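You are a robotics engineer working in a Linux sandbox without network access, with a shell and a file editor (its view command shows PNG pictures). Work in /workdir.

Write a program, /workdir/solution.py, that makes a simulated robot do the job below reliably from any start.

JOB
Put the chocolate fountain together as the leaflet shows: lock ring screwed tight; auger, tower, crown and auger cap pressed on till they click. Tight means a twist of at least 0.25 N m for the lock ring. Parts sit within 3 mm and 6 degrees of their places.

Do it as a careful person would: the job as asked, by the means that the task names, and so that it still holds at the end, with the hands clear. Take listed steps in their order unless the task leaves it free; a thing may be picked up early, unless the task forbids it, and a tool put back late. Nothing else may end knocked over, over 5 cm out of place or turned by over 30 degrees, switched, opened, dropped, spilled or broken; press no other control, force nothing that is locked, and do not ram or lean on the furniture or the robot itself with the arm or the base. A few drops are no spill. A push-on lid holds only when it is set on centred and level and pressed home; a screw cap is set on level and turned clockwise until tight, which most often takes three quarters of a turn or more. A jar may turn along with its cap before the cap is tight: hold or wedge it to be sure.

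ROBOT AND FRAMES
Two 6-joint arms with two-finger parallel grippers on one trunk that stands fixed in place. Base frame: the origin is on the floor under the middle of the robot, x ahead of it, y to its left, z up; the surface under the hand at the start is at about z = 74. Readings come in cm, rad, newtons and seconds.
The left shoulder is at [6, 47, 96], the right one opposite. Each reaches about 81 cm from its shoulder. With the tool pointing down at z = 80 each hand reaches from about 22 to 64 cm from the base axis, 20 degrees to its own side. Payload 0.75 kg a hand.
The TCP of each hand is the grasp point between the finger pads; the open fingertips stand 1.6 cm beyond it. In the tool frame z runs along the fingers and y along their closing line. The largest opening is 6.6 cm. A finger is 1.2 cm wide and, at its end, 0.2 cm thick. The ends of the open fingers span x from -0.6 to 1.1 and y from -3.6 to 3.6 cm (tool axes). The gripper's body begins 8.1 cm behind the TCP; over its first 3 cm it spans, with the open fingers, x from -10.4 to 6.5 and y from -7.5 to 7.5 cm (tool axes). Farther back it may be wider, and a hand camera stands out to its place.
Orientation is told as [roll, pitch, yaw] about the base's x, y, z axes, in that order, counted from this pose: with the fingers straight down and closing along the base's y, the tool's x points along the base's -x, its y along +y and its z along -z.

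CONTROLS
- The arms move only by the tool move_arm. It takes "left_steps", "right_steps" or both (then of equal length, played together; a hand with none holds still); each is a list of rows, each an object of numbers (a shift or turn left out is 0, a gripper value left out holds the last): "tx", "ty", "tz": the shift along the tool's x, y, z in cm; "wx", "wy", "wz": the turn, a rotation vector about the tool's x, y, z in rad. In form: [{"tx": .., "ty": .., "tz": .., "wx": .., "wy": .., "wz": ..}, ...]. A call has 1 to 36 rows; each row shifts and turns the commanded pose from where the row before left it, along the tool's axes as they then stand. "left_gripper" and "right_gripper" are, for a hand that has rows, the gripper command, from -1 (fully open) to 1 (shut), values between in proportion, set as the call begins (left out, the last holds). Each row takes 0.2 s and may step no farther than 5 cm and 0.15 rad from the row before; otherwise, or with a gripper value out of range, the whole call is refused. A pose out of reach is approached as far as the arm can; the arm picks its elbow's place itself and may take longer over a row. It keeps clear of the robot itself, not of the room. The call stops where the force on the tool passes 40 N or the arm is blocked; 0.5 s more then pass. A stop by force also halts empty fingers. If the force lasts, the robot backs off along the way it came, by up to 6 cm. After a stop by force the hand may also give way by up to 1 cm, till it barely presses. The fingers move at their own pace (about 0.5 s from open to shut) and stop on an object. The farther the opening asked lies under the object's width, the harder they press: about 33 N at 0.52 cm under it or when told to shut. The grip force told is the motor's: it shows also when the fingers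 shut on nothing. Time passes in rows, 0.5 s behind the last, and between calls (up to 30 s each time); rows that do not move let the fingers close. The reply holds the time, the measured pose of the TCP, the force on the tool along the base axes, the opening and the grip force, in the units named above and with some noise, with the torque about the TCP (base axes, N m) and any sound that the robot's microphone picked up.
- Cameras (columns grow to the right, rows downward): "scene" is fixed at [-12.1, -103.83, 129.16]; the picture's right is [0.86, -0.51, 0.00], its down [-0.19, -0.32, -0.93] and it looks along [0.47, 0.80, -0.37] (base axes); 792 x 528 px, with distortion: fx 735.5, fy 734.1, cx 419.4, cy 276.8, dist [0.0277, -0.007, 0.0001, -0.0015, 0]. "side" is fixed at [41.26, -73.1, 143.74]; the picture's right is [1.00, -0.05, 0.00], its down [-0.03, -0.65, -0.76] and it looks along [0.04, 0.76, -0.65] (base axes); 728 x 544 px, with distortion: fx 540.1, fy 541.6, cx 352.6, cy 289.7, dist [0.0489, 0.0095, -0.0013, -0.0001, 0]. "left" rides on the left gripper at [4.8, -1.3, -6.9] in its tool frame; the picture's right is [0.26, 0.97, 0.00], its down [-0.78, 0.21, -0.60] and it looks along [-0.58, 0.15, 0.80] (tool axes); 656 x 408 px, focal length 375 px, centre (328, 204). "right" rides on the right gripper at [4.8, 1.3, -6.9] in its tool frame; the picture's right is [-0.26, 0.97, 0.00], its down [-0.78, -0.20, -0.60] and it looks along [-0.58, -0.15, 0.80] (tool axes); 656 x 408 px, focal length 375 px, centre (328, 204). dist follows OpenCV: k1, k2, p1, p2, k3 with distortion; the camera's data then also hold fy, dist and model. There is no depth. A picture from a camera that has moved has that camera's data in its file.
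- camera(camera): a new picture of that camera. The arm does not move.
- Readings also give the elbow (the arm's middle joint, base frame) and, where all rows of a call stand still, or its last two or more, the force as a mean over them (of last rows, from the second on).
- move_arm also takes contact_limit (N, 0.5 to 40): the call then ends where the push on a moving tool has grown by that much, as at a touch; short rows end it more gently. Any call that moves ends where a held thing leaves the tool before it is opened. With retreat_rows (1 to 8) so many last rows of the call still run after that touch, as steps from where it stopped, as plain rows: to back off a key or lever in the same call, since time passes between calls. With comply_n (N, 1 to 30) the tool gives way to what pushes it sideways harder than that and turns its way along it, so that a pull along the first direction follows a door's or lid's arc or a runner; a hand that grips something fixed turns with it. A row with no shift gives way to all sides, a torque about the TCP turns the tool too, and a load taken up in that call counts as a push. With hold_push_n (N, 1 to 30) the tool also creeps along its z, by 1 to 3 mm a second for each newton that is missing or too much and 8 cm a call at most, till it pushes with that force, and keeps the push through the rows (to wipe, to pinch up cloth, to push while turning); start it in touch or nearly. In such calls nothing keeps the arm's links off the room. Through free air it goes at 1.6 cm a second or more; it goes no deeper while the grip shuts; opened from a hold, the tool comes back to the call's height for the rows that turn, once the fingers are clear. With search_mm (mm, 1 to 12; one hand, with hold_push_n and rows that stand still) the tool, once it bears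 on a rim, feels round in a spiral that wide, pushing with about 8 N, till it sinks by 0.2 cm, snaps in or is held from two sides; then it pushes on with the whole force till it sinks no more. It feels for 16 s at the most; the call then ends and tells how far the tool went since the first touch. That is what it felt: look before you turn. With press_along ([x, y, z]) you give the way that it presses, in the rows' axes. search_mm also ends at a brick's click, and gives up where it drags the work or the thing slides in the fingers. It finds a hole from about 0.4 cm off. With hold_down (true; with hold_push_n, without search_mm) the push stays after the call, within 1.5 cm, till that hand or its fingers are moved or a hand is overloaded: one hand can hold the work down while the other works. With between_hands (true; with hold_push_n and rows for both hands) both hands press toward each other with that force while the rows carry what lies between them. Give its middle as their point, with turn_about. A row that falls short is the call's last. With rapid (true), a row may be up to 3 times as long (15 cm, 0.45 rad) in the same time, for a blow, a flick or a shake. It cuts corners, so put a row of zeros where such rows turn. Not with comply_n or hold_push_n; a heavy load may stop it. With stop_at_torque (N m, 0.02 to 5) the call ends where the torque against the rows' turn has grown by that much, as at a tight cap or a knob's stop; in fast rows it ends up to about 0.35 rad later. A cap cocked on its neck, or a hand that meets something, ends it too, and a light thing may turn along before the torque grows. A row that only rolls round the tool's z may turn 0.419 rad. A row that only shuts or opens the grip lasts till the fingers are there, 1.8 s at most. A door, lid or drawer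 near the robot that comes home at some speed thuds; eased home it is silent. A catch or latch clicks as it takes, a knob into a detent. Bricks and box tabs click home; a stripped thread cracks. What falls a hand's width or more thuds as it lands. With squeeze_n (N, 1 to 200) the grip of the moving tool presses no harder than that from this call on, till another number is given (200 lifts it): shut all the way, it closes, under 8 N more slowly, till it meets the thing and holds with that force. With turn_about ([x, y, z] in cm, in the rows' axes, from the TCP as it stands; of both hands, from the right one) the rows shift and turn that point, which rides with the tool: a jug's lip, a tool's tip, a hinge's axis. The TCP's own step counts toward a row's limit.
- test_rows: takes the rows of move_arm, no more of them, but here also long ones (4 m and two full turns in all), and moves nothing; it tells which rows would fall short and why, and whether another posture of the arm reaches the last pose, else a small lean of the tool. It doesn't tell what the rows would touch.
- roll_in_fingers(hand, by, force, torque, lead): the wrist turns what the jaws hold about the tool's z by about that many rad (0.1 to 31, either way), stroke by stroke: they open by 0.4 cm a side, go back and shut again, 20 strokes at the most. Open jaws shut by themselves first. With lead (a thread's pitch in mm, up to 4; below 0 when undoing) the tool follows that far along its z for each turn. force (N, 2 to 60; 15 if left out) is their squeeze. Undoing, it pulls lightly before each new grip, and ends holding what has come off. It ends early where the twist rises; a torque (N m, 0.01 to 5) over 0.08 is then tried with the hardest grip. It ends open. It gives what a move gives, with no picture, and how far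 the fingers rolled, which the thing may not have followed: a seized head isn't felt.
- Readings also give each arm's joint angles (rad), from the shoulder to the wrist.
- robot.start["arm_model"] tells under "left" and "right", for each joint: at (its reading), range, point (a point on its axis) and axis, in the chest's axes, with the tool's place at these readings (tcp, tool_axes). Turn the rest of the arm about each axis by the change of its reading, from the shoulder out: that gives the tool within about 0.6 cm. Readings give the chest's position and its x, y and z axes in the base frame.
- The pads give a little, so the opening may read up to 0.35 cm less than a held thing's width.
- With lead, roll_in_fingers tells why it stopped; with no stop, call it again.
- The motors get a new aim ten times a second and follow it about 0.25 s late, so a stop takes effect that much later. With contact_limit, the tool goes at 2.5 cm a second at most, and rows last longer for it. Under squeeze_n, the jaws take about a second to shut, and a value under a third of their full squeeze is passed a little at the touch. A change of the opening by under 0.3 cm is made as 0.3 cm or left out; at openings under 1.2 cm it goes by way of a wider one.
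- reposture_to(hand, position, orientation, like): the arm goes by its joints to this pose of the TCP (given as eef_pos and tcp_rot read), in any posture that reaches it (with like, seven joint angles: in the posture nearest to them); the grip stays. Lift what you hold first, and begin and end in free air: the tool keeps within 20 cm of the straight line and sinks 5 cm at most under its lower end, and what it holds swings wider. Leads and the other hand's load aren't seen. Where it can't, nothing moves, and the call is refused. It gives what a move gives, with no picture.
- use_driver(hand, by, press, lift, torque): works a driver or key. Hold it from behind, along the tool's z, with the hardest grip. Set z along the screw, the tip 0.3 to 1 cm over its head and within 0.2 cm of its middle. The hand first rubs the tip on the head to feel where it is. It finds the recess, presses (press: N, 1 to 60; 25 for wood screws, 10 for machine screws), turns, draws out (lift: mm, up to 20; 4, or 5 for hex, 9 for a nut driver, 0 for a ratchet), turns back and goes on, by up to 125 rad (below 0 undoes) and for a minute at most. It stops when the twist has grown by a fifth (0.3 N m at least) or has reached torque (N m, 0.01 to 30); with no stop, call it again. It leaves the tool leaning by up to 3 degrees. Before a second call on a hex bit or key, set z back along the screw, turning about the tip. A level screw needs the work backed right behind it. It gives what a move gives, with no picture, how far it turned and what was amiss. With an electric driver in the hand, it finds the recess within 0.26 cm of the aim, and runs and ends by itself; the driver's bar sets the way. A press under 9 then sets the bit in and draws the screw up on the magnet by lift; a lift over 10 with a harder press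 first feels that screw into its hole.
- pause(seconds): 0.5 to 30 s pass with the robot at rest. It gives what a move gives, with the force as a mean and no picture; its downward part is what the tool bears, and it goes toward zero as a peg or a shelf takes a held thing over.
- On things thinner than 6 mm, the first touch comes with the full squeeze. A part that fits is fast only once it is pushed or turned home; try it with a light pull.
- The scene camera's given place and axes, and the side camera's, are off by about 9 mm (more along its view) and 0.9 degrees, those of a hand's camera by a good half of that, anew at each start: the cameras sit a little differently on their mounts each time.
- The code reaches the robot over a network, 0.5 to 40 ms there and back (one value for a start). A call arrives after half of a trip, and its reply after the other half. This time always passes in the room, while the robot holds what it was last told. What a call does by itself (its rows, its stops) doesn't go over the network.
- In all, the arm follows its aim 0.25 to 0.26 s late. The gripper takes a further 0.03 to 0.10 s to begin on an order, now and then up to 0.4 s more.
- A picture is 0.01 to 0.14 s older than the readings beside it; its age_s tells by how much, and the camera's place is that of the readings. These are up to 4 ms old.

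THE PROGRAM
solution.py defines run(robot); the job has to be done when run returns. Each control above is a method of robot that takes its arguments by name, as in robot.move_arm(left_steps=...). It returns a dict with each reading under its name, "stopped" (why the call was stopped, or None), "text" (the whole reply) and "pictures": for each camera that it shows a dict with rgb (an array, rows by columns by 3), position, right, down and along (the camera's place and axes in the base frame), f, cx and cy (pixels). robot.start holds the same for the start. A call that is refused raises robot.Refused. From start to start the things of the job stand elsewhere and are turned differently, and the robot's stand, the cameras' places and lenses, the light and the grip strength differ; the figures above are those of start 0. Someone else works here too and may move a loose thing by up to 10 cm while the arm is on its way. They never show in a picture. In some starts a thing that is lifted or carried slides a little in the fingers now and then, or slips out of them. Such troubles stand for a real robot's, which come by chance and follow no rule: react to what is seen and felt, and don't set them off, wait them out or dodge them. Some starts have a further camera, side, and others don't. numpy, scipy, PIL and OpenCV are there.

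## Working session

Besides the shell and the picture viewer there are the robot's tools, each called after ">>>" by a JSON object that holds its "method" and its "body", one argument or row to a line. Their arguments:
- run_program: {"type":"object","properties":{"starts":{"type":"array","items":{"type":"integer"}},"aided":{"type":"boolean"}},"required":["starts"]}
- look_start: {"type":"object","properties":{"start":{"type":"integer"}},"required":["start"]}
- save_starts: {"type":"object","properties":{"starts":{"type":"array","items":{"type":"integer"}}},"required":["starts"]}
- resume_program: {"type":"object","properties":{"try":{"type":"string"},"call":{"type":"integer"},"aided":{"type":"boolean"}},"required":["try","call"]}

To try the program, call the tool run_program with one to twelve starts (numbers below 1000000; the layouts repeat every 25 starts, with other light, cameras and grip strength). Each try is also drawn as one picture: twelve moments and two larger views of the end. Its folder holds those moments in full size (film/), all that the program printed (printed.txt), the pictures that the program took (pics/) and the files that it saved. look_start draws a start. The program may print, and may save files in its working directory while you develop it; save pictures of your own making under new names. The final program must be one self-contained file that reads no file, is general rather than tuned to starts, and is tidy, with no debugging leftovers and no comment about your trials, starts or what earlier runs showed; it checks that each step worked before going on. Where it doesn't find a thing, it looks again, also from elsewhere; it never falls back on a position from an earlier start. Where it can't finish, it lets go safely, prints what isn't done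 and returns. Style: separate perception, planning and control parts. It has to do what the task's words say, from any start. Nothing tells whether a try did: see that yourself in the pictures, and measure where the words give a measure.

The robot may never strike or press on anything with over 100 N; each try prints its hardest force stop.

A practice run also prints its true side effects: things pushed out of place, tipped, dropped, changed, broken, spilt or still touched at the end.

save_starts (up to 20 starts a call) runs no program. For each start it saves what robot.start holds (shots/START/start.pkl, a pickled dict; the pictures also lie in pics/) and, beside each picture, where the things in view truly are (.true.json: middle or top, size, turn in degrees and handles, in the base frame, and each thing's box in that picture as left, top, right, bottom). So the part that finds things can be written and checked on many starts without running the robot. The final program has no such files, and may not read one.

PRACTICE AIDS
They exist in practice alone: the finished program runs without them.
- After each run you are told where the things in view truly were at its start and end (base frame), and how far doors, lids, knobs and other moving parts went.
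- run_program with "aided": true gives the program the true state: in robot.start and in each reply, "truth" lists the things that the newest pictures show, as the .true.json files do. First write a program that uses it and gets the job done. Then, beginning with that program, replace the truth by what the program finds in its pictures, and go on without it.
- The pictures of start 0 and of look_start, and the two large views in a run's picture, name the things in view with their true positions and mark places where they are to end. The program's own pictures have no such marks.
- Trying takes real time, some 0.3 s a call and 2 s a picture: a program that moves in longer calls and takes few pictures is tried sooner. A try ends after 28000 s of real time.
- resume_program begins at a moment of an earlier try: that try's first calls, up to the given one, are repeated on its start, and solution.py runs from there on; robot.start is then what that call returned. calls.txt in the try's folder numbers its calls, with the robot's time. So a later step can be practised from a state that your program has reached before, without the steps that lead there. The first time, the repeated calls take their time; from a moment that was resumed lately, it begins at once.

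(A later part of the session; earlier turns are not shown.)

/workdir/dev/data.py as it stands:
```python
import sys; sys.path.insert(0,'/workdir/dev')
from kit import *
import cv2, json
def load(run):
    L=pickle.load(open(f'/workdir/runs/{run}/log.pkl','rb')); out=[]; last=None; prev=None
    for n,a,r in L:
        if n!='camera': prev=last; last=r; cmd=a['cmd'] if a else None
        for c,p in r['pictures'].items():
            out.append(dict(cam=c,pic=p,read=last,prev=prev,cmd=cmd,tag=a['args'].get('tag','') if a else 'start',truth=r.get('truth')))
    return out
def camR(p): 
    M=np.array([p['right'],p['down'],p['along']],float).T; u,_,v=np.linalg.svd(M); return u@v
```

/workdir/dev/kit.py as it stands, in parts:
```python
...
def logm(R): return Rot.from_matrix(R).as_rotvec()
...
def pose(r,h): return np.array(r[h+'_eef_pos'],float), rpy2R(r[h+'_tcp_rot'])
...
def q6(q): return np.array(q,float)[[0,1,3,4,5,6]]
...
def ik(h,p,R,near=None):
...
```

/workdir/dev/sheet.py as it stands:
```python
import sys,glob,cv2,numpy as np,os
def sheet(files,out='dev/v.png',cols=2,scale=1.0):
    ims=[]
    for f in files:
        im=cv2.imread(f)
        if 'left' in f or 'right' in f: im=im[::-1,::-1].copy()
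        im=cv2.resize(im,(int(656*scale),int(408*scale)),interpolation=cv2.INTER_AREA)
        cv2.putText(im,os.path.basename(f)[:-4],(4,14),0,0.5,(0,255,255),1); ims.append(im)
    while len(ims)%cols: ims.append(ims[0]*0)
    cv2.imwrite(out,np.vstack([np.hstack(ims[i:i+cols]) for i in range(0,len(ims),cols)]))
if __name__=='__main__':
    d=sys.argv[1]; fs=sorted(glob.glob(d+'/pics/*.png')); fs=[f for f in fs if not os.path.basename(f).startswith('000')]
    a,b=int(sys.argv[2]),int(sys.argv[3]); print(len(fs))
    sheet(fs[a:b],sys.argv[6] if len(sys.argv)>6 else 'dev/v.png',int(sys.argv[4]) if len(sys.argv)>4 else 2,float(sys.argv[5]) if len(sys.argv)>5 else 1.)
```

>>> {"method": "run_program", "body": {
  "starts": [0]
}}

```text
start 0: the program ran to its end; ended at 92 s after 65 calls; force stops 5, the hardest at 52 N; side effects: none; picture: runs/007_start0/film.png
truly, at the start (base frame, cm): fountain base middle [46.5, 5.0, 79.0], turned -90.0 degrees; fountain basin middle [39.7, 26.5, 76.0], turned -85.0 degrees; sealing ring middle [65.2, 22.1, 74.4], turned 129.0 degrees; large tier middle [36.8, -15.9, 75.8], turned 98.0 degrees; medium tier middle [52.9, -12.1, 75.5], turned -83.0 degrees; small tier middle [33.9, -33.1, 75.3], turned -45.0 degrees; lock ring middle [47.6, 48.0, 74.7], turned -170.0 degrees; auger middle [61.3, 36.9, 82.8], turned 74.0 degrees; fountain tower middle [46.5, -34.2, 76.2], turned -166.0 degrees; fountain crown middle [65.4, -32.5, 75.3], turned -178.0 degrees; auger cap middle [53.7, 20.4, 74.9], turned 37.0 degrees; auger block middle [61.3, 36.9, 74.9], turned -106.0 degrees
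truly, at the end (base frame, cm): fountain base middle [46.5, 5.0, 79.0], turned -90.0 degrees; fountain basin middle [39.7, 26.5, 76.0], turned -85.0 degrees; sealing ring middle [65.2, 22.1, 74.4], turned 129.0 degrees; large tier middle [36.8, -15.9, 75.8], turned 98.0 degrees; medium tier middle [52.9, -12.1, 75.5], turned -83.0 degrees; small tier middle [33.9, -33.1, 75.3], turned -45.0 degrees; lock ring middle [47.6, 48.0, 74.7], turned -170.0 degrees; auger middle [61.3, 36.9, 82.8], turned 74.0 degrees; fountain tower middle [46.5, -34.2, 76.2], turned -166.0 degrees; fountain crown middle [65.4, -32.5, 75.3], turned -178.0 degrees; auger cap middle [53.7, 20.4, 74.9], turned 37.0 degrees; auger block middle [61.3, 36.9, 74.9], turned -106.0 degrees; basket slat middle [43.5, -45.7, 76.4], turned 0.0 degrees; basket slat middle [43.5, -48.9, 76.4], turned 0.0 degrees; basket slat middle [43.5, -52.1, 76.4], turned 0.0 degrees; basket slat middle [43.5, -55.3, 76.4], turned 0.0 degrees
```

```bash
cd /workdir && python3 -c "
import sys; sys.path.insert(0,'dev')
from data import *
np.set_printoptions(linewidth=220,suppress=True,precision=2)
O=pickle.load(open('runs/007_start0/out.pkl','rb')); h='left'
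for c,r in O:
    q=q6(r[h+'_joint angles']); p,R=pose(r,h); qc=ik(h,*c,near=q)
    print(c[0],p-c[0],np.degrees(logm(R@c[1].T)),'dq',np.degrees(qc-q),r.get(h+'_mean force',r[h+'_contact_force']),r[h+'_wrist_torque'],r['stopped'], [l for l in r['text'].split('\n') if not l.startswith(('left_','right_','chest','t:','left joints'))])
"; python3 dev/sheet.py runs/007_start0 0 7 2 1
```

```text
[38. 58. 77.] [ 0.73 -1.54  0.4 ] [-1.22 -0.78 -1.43] dq [-2.07  0.49  0.28 -2.41 -0.51  1.42] [1.25, -7.34, 6.64] [1.26, 0.02, -0.07] None []
[38. 58. 76.] [ 0.67 -1.53  0.26] [-1.07 -0.68 -1.54] dq [-2.07  0.39  0.14 -2.18 -0.33  1.36] [0.23, -6.4, 6.21] [1.08, 0.02, -0.05] None []
[38.  58.  75.5] [ 0.61 -1.5   0.25] [-0.99 -0.54 -1.6 ] dq [-2.07  0.32  0.13 -2.12 -0.37  1.36] [-0.25, -7.25, 6.85] [1.27, -0.1, -0.06] None []
[38. 58. 75.] [ 0.59 -1.5   0.54] [-0.98 -0.55 -1.48] dq [-2.07  0.9   0.11 -2.18 -0.8   1.36] [-3.39, -6.7, 16.8] [0.16, 0.4, -0.1] None []
[38.  58.  74.5] [ 0.61 -1.48  1.02] [-1.07 -0.69 -1.48] dq [-1.95  1.65  0.06 -2.18 -1.51  1.36] [-8.14, -7.12, 28.82] [-0.05, 0.58, -0.14] None []
[38. 58. 74.] [ 0.6  -1.55  1.58] [-1.11 -0.52 -1.48] dq [-2.07  2.64  0.   -2.29 -2.55  1.42] [-11.15, -8.0, 37.72] [0.03, -0.05, 0.07] stopped in row 3 (left hand): the force on the tool passed its limit at 43 N (the readings are from after the stop); the commanded pose is now the measured one ['stops so far: 1, the hardest at 43 N', 'stopped in row 3 (left hand): the force on the tool passed its limit at 43 N (the readings are from after the stop); the commanded pose is now the measured one']
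[38. 58. 73.] [ 0.63 -1.52  2.52] [-1.07 -0.69 -1.48] dq [-2.07  4.29 -0.17 -2.29 -3.92  1.42] [-9.67, -2.63, 27.06] [-0.13, 0.51, 0.02] None ['stops so far: 1, the hardest at 43 N']
[38. 58. 72.] [ 0.6  -1.55  3.57] [-1.12 -0.46 -1.48] dq [-2.07  6.19 -0.4  -2.29 -5.7   1.42] [-3.3, -2.1, 2.3] [0.08, 0.03, 0.01] stopped in row 2 (left hand): the force on the tool passed its limit at 52 N (the readings are from after the stop); the commanded pose is now the measured one ['stops so far: 2, the hardest at 52 N', 'stopped in row 2 (left hand): the force on the tool passed its limit at 52 N (the readings are from after the stop); the commanded pose is now the measured one']
[38. 58. 71.] [ 0.64 -1.51  4.52] [-1.07 -0.68 -1.54] dq [-2.07  7.89 -0.71 -2.29 -6.98  1.42] [-11.7, -2.41, 29.72] [-0.07, 0.53, 0.07] None ['stops so far: 2, the hardest at 52 N']
[38. 58. 70.] [ 0.6  -1.54  5.57] [-1.11 -0.52 -1.48] dq [-2.07  9.83 -1.08 -2.29 -8.72  1.42] [-1.9, -1.7, 3.0] [0.11, 0.1, -0.06] stopped in row 2 (left hand): the force on the tool passed its limit at 50 N (the readings are from after the stop); the commanded pose is now the measured one ['stops so far: 3, the hardest at 52 N', 'stopped in row 2 (left hand): the force on the tool passed its limit at 50 N (the readings are from after the stop); the commanded pose is now the measured one']
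[38. 58. 72.] [ 0.37 -1.62  4.86] [-1.4   0.18 -1.7 ] dq [-2.07  8.43 -0.35 -2.18 -8.56  1.42] [2.54, 0.7, -4.19] [-0.02, -0.1, 0.01] None ['stops so far: 3, the hardest at 52 N']
[38. 58. 74.] [ 0.16 -1.68  4.8 ] [-1.42  0.47 -1.76] dq [-2.07  8.14  0.   -2.01 -9.02  1.42] [0.82, 0.11, -3.65] [-0.01, -0.06, -0.01] None ['stops so far: 3, the hardest at 52 N']
[38. 58. 76.] [-0.01 -1.66  4.85] [-1.45  0.58 -1.87] dq [-1.95  8.01  0.43 -1.89 -9.44  1.42] [-0.19, -0.73, -3.76] [0.0, -0.08, -0.01] None ['stops so far: 3, the hardest at 52 N']
[38. 58. 78.] [ 0.05 -1.67  4.71] [-1.45  0.58 -1.75] dq [-1.95  7.27  1.1  -1.78 -9.37  1.13] [0.82, -1.32, -5.28] [0.14, -0.04, -0.07] None ['stops so far: 3, the hardest at 52 N']
[38. 58. 72.] [ 0.85 -1.52  5.79] [-0.69 -1.24 -1.6 ] dq [-2.3   9.92 -0.35 -1.78 -8.79  0.84] [0.4, -0.8, 2.4] [-0.01, 0.09, 0.02] None ['stops so far: 3, the hardest at 52 N']
[38.85 56.48 80.79] [-0.54 -0.16 -0.82] [-0.58  1.45 -0.  ] dq [ 0.09 -1.14 -0.24 -0.19 -0.12  0.31] [-0.2, -1.3, -3.3] [-0.03, -0.01, 0.05] None ['stops so far: 3, the hardest at 52 N']
[38.85 56.48 78.29] [ 0.01  0.   -0.11] [-0.19  0.31 -0.17] dq [-0.03 -0.28  0.35 -0.14 -0.42  0.39] [-1.8, -3.0, 2.7] [0.32, -0.01, 0.05] None ['stops so far: 3, the hardest at 52 N']
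[38.85 56.48 78.29] [ 0.1   0.06 -2.73] [-0.19  0.07 -0.12] dq [ 0.09 -4.75  0.23 -0.37  4.28  0.62] [-5.23, -2.89, 17.4] [-0.13, 0.41, 0.0] None ['stops so far: 3, the hardest at 52 N']
[38.85 56.48 78.29] [ 0.1   0.06 -2.73] [-0.19  0.07 -0.12] dq [ 0.09 -4.75  0.23 -0.37  4.28  0.62] [-7.52, -2.59, 23.16] [-0.13, 0.41, 0.03] None ['stops so far: 3, the hardest at 52 N']
[38.95 56.54 83.56] [-0.58 -0.18 -1.64] [-0.41  1.49 -0.34] dq [-0.06 -2.21 -0.87 -0.05  1.54  0.27] [0.4, -0.6, -3.8] [0.03, -0.04, -0.05] None ['stops so far: 3, the hardest at 52 N']
[62. 55. 77.] [-0.53  0.66 -1.11] [-0.29  1.19  0.64] dq [ 0.86 -1.13 -0.05 -0.18 -0.13  0.32] [-4.6, -0.66, 5.62] [-0.06, 0.05, -0.03] None ['stops so far: 3, the hardest at 52 N']
[62. 55. 76.] [-0.14  0.72 -0.19] [-0.01  0.12  0.5 ] dq [ 0.86 -0.21  0.09  1.29 -0.21 -1.01] [-14.02, -1.49, 17.25] [-0.11, 0.12, -0.05] None ['stops so far: 3, the hardest at 52 N']
[62.  55.  75.5] [0.02 0.79 0.28] [-0.07 -0.23  0.54] dq [ 0.86  0.22  0.22  5.62 -0.14 -5.53] [-18.17, -1.55, 23.03] [-0.12, 0.23, -0.05] None ['stops so far: 3, the hardest at 52 N']
[62. 55. 75.] [0.16 0.8  0.75] [ 0.06 -0.68  0.61] dq [ 0.86  0.78  0.05  3.29 -0.09 -3.09] [-20.77, -1.67, 26.16] [-0.07, 0.28, -0.05] None ['stops so far: 3, the hardest at 52 N']
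[62.  55.  74.5] [0.26 0.83 1.25] [ 0.28 -1.18  0.53] dq [ 0.86  1.28 -0.14  2.49 -0.11 -2.25] [-24.16, -2.42, 30.22] [-0.03, 0.35, 0.04] None ['stops so far: 3, the hardest at 52 N']
[62. 55. 74.] [0.4  0.82 1.81] [ 0.61 -1.55  0.22] dq [ 0.75  2.02 -0.34  3.09  0.04 -2.35] [1.4, 0.5, 1.0] [0.08, 0.01, 0.02] stopped in row 2 (left hand): the force on the tool passed its limit at 42 N (the readings are from after the stop); the commanded pose is now the measured one ['stops so far: 4, the hardest at 52 N', 'stopped in row 2 (left hand): the force on the tool passed its limit at 42 N (the readings are from after the stop); the commanded pose is now the measured one']
[62. 55. 73.] [0.52 0.84 2.78] [ 0.56 -1.96  0.15] dq [  0.86   3.35  -0.62  10.99   0.39 -10.27] [-11.61, -0.73, 13.75] [0.01, 0.18, 0.04] None ['stops so far: 4, the hardest at 52 N']
[62. 55. 72.] [0.95 0.93 3.72] [ 0.64 -2.87  0.33] dq [ 0.86  4.18 -0.5   8.78  0.47 -8.26] [-20.94, -1.99, 25.0] [-0.03, 0.3, 0.06] None ['stops so far: 4, the hardest at 52 N']
[62. 55. 71.] [1.36 0.96 4.81] [ 1.02 -3.65 -0.17] dq [ 0.86  5.31 -0.51  9.11  0.85 -8.03] [-28.11, -2.66, 32.8] [-0.02, -0.06, -0.02] stopped in row 3 (left hand): the force on the tool passed its limit at 45 N (the readings are from after the stop); the commanded pose is now the measured one ['stops so far: 5, the hardest at 52 N', 'stopped in row 3 (left hand): the force on the tool passed its limit at 45 N (the readings are from after the stop); the commanded pose is now the measured one']
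[62. 55. 70.] [1.54 1.03 5.76] [ 1.15 -4.15  0.03] dq [ 0.86  6.64 -0.92  8.77  1.28 -7.83] [-10.98, -0.2, 12.27] [0.02, 0.2, 0.05] None ['stops so far: 5, the hardest at 52 N']
[62. 55. 72.] [1.15 0.99 4.03] [ 0.96 -2.85 -0.06] dq [  0.86   4.35   0.01  14.4    0.98 -13.3 ] [4.9, 0.2, -5.76] [-0.03, -0.09, -0.06] None ['stops so far: 5, the hardest at 52 N']
[62. 55. 74.] [1.   0.97 3.95] [ 0.95 -3.13  0.02] dq [  0.86   4.26  -0.23  16.5    0.21 -15.47] [4.9, 0.43, -6.16] [-0.03, -0.03, -0.04] None ['stops so far: 5, the hardest at 52 N']
[62. 55. 76.] [0.69 0.84 3.86] [ 0.72 -2.92 -0.11] dq [  0.86   4.43  -0.66  15.27  -0.61 -14.42] [4.7, 0.72, -5.68] [0.05, -0.01, 0.05] None ['stops so far: 5, the hardest at 52 N']
[62. 55. 78.] [0.49 0.8  3.72] [ 0.55 -2.48 -0.11] dq [ 0.86  4.29 -0.25  9.59 -1.42 -8.75] [3.36, 0.81, -4.18] [0.06, -0.08, 0.0] None ['stops so far: 5, the hardest at 52 N']
[62. 55. 72.] [1.1  0.93 5.11] [ 0.91 -3.31 -0.13] dq [  0.86   6.07  -0.79  19.5    1.21 -18.46] [-4.7, -0.4, 4.5] [0.03, 0.08, 0.04] None ['stops so far: 5, the hardest at 52 N']
[63.1  55.93 80.11] [-0.17  0.05 -1.36] [-0.36  0.26  0.6 ] dq [ -0.01  -1.59  -0.08 -25.17   0.41  24.6 ] [3.9, 0.9, -4.3] [0.04, 0.01, 0.0] None ['stops so far: 5, the hardest at 52 N']
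[63.1  55.93 77.61] [ 0.12  0.   -0.19] [ 0.26 -0.1  -0.22] dq [-0.01 -0.45  0.32 -3.49 -0.18  3.87] [-2.5, 0.2, 2.9] [0.04, 0.08, 0.07] None ['stops so far: 5, the hardest at 52 N']
[63.1  55.93 77.61] [ 0.8   0.17 -1.9 ] [ 0.17 -1.71  0.27] dq [ -0.01  -3.71   1.69 -30.01  -2.76  29.88] [-15.47, -1.33, 17.13] [-0.09, 0.25, 0.03] None ['stops so far: 5, the hardest at 52 N']
[63.1  55.93 77.61] [ 0.8   0.17 -1.9 ] [ 0.17 -1.71  0.27] dq [ -0.01  -3.71   1.69 -30.01  -2.76  29.88] [-18.52, -1.44, 20.97] [-0.06, 0.27, 0.02] None ['stops so far: 5, the hardest at 52 N']
[63.9  56.1  83.71] [-0.87 -0.22 -3.  ] [-0.94  2.74 -0.1 ] dq [ 0.11 -2.75 -0.55 -7.69  0.09  7.59] [1.5, -0.5, -2.0] [0.07, -0.05, 0.0] None ['stops so far: 5, the hardest at 52 N']
7
```

View /workdir/dev/v.png

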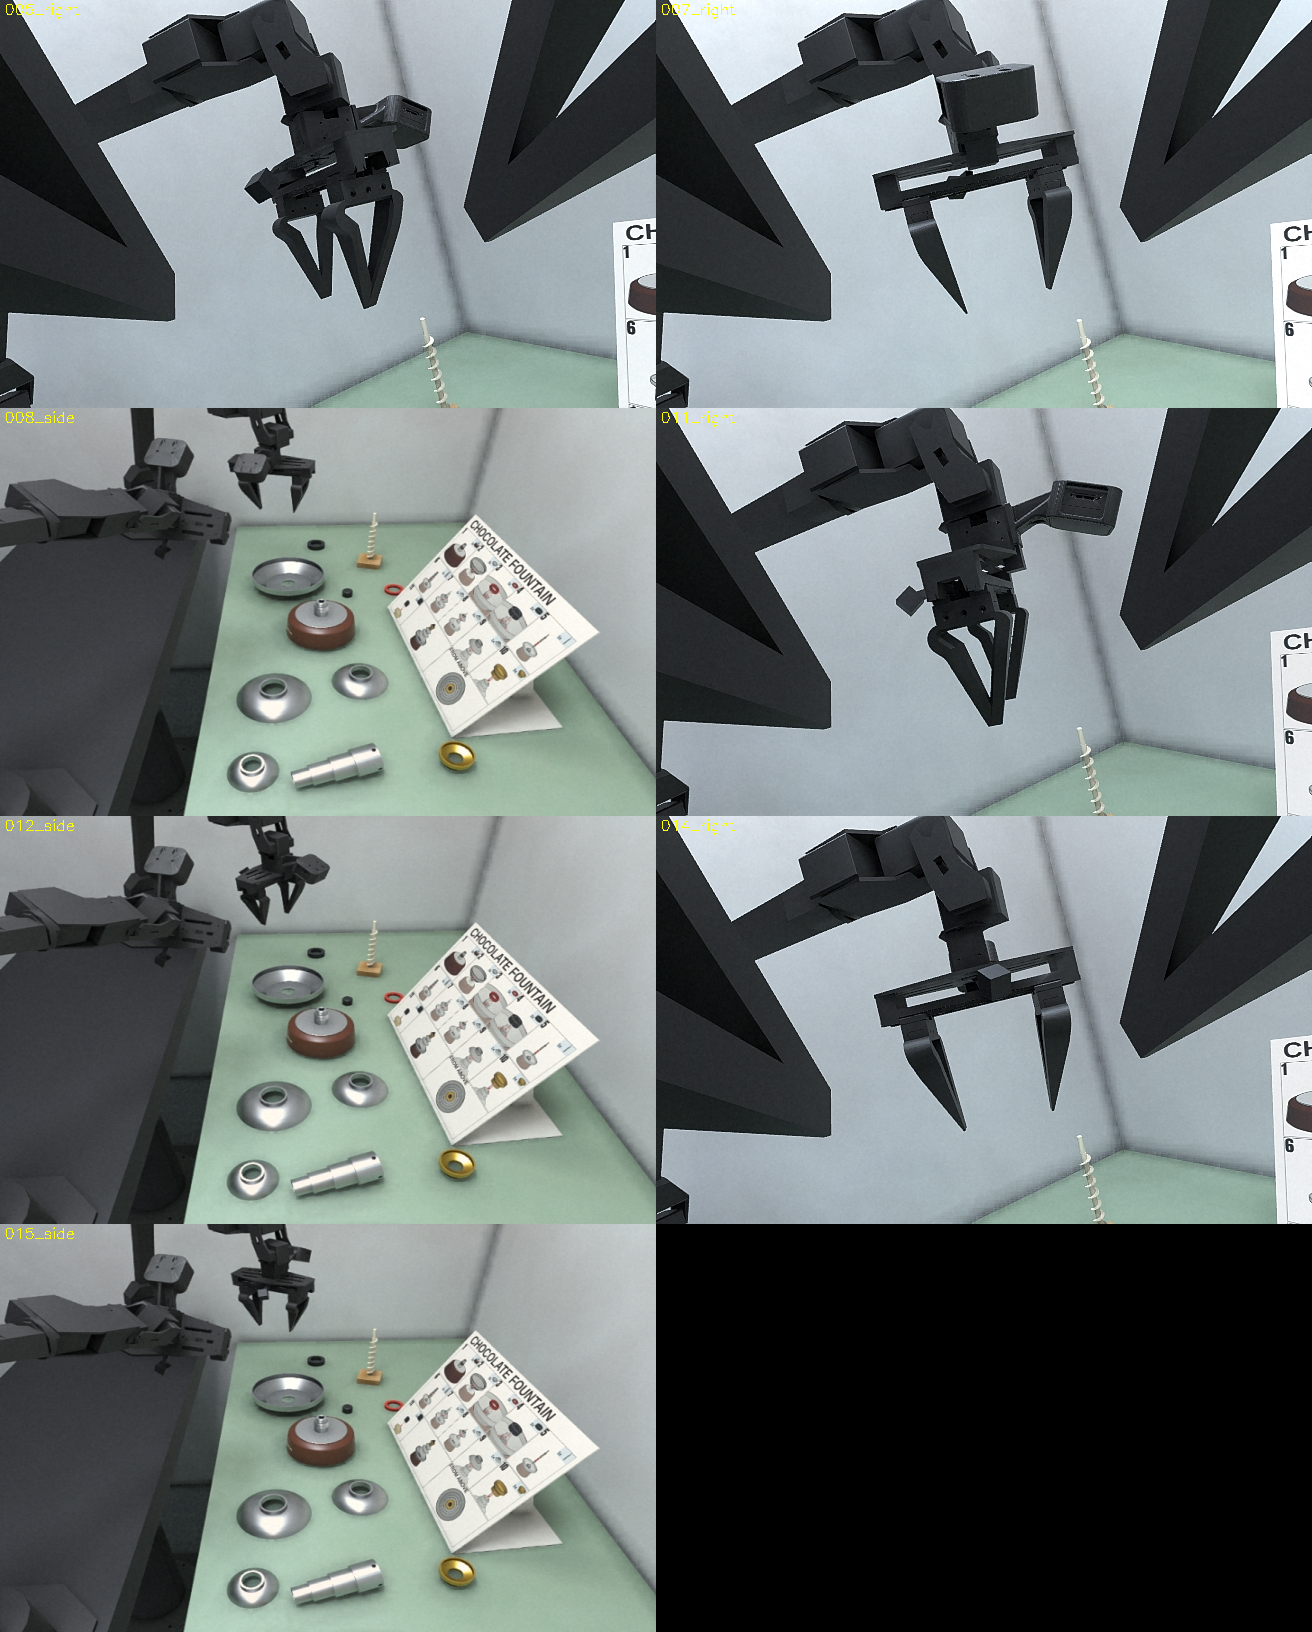

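```bash
cd /workdir; ls; ls dev runs; wc -l dev/*.py; cat dev/kit.py
```

```text
dev
pics
runs
shots
solution.py
start0
dev:
bundle.pkl
bundle.py
data.py
e1.py
e2.py
e3.py
e4.py
e5.py
fingerfit.py
fingers.pkl
kin1.py
kin2.py
kit.py
ov0.png
ov1.png
overview.py
sheet.py
t1.py
v.png
v2.png
v3.png
vis.py

runs:
003_start0
004_start0
005_start0
005_start2
005_start25
006_start0
007_start0
   67 dev/bundle.py
   12 dev/data.py
   17 dev/e1.py
   34 dev/e2.py
   34 dev/e3.py
   16 dev/e4.py
   25 dev/e5.py
   76 dev/fingerfit.py
   14 dev/kin1.py
   51 dev/kin2.py
   86 dev/kit.py
    9 dev/overview.py
   14 dev/sheet.py
   12 dev/t1.py
  145 dev/vis.py
  612 total
import numpy as np, pickle, time
from scipy.spatial.transform import Rotation as Rot
R0=np.diag([-1.,1.,-1.])
def rpy2R(r): return Rot.from_euler('xyz',r).as_matrix()@R0
def R2rpy(R): return Rot.from_matrix(R@R0).as_euler('xyz')
def expm(w): return Rot.from_rotvec(w).as_matrix()
def logm(R): return Rot.from_matrix(R).as_rotvec()
def unit(v): v=np.asarray(v,float); return v/np.linalg.norm(v)
def pose(r,h): return np.array(r[h+'_eef_pos'],float), rpy2R(r[h+'_tcp_rot'])
def rows_between(p0,Ra,p1,Rb,step=3.0,turn=0.12,n=None):
    w=logm(Ra.T@Rb)
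    n=n or int(max(1,np.ceil(np.linalg.norm(p1-p0)/step),np.ceil(np.linalg.norm(w)/turn)))
    rows=[];R=Ra
    for i in range(n):
        t=R.T@((p1-p0)/n); rows.append(dict(tx=t[0],ty=t[1],tz=t[2],wx=w[0]/n,wy=w[1]/n,wz=w[2]/n)); R=R@expm(w/n)
    return [{k:float(v) for k,v in r.items()} for r in rows]
def tilted(az,tilt,roll=0.):
    return expm([0,0,np.radians(az)])@expm([0,-np.radians(tilt),0])@R0@expm([0,0,np.radians(roll)])
CAMP={'left':np.array([4.8,-1.3,-6.9]),'right':np.array([4.8,1.3,-6.9])}
CAMA={'left':unit([-.58,.15,.8]),'right':unit([-.58,-.15,.8])}
class Kit:
    def __init__(s,robot):
        s.r=robot; s.last=robot.start; s.cmd={h:pose(robot.start,h) for h in('left','right')}; s.log=[('start',None,robot.start)]
    def rec(s,name,args,r):
        s.last=r; s.log.append((name,dict(args=args,cmd={h:(s.cmd[h][0].copy(),s.cmd[h][1].copy()) for h in s.cmd}),{k:v for k,v in r.items()})); return r
    def go(s,h,p,R,step=3.0,turn=0.12,pad=0,**kw):
        p=np.array(p,float); rows=rows_between(*s.cmd[h],p,R,step,turn)+[{}]*pad
        s.cmd[h]=(p,R)
        for i in range(0,len(rows),36):
            r=s.r.move_arm(**{h+'_steps':rows[i:i+36]},**kw); s.rec('move',dict(h=h,**kw),r)
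            if r['stopped']: print('STOP',r['stopped']); break
        pm,Rm=pose(r,h)
        print(f"t={r['t']} {h} cmd {np.round(p,2)} err {np.round(pm-p,2)} rot {np.round(np.degrees(logm(Rm@R.T)),2)} F {r[h+'_contact_force']} w {r[h+'_width']}")
        return r
    def cam(s,c,tag=''):
        r=s.r.camera(camera=c); return s.rec('camera',dict(c=c,tag=tag),r)
    def look(s,h,target,dist,az,tilt,roll=0.,tag=''):
        R=tilted(az,tilt,roll); p=np.array(target)-dist*(R@CAMA[h])-R@CAMP[h]
        s.go(h,p,R); return s.cam(h,tag)
    def save(s,name='log.pkl'): pickle.dump(s.log,open(name,'wb'))
def rotz(a): c,s=np.cos(a),np.sin(a); return np.array([[c,-s,0],[s,c,0],[0,0,1.]])
def roty(a): c,s=np.cos(a),np.sin(a); return np.array([[c,0,s],[0,1.,0],[-s,0,c]])
def rotx(a): c,s=np.cos(a),np.sin(a); return np.array([[1.,0,0],[0,c,-s],[0,s,c]])
SIDE={'left':1.,'right':-1.}
L1=np.array([5.955,0,30.]); L2=30.0; L3=19.97
RT=np.array([[0,0,1.],[0,1,0],[-1,0,0]])
def q6(q): return np.array(q,float)[[0,1,3,4,5,6]]
def fk(h,q,full=False):
    s=SIDE[h]; p=np.array([6,47*s,96.]); P=[];A=[]
    R=rotz(-s*q[0]); P.append(p);A.append(np.array([0,0,-s]))
    P.append(p);A.append(R[:,1]); R=R@roty(q[1]); p=p+R@L1
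    P.append(p);A.append(R[:,1]); R=R@roty(q[2]-np.pi/2)
    P.append(p);A.append(-s*R[:,0]); R=R@rotx(-s*q[3]); p=p+R[:,0]*L2
    P.append(p);A.append(R[:,1]); R=R@roty(q[4])
    P.append(p);A.append(-s*R[:,0]); R=R@rotx(-s*q[5]); p=p+R[:,0]*L3
    R=R@RT
    return (p,R,np.array(P),np.array(A)) if full else (p,R)
LO=np.array([-3.054,-1.815,0.22,-3.054,-1.83,-3.054]); HI=np.array([3.054,1.22,3.1,3.054,2.19,3.054])
def ik(h,p,R,near=None):
    s=SIDE[h]; w=p-R[:,2]*L3-np.array([6,47*s,96.])
    az=np.arctan2(w[1],w[0]); r=np.hypot(w[0],w[1]); d=np.hypot(r,w[2]); a=np.linalg.norm(L1)
    c=(d*d-a*a-L2*L2)/(2*a*L2)
    if c>1: return None
    bend=np.arccos(c); off=np.arctan2(L1[0],L1[2])
    q2=np.pi/2-np.arctan2(w[2],r)-np.arctan2(L2*np.sin(bend),a+L2*np.cos(bend))-off; q3=bend+off
    M=(rotz(az)@roty(q2+q3-np.pi/2)).T@R@RT.T
    out=[]
    for sg in(1,-1):
        b=sg*np.arccos(np.clip(M[0,0],-1,1)); a1=np.arctan2(sg*M[1,0],-sg*M[2,0]); a2=np.arctan2(sg*M[0,1],sg*M[0,2])
        q=np.array([-s*az,q2,q3,-s*a1,b,-s*a2])
        if (q>LO).all() and (q<HI).all(): out.append(q)
    if not out: return None
    return min(out,key=lambda q:np.abs(q-near).sum() if near is not None else -q[4])
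def azim(h,p): return np.degrees(np.arctan2(p[1]-47*SIDE[h],p[0]-6))
def view_pose(h,target,dist,az,tilt,roll=0.):
    R=tilted(az,tilt,roll); return np.array(target)-dist*(R@CAMA[h])-R@CAMP[h],R
def safe_look(k,h,target,dist,daz,tilt,roll=0.,tag='',zs=None):
    p,R=view_pose(h,target,dist,azim(h,target)+daz,tilt,roll)
    if ik(h,p,R) is None: print('unreachable',tag,p); return
    p0,Ra=k.cmd[h]
    if zs is not None:
        if p0[2]<zs: k.go(h,[p0[0],p0[1],zs],Ra)
        if p[2]<zs: k.go(h,[p[0],p[1],zs],R)
    r=k.go(h,p,R)
    if 'reach' in r['text']: print('SHORT'); k.cmd[h]=pose(r,h)
    return k.cam(h,tag)
```

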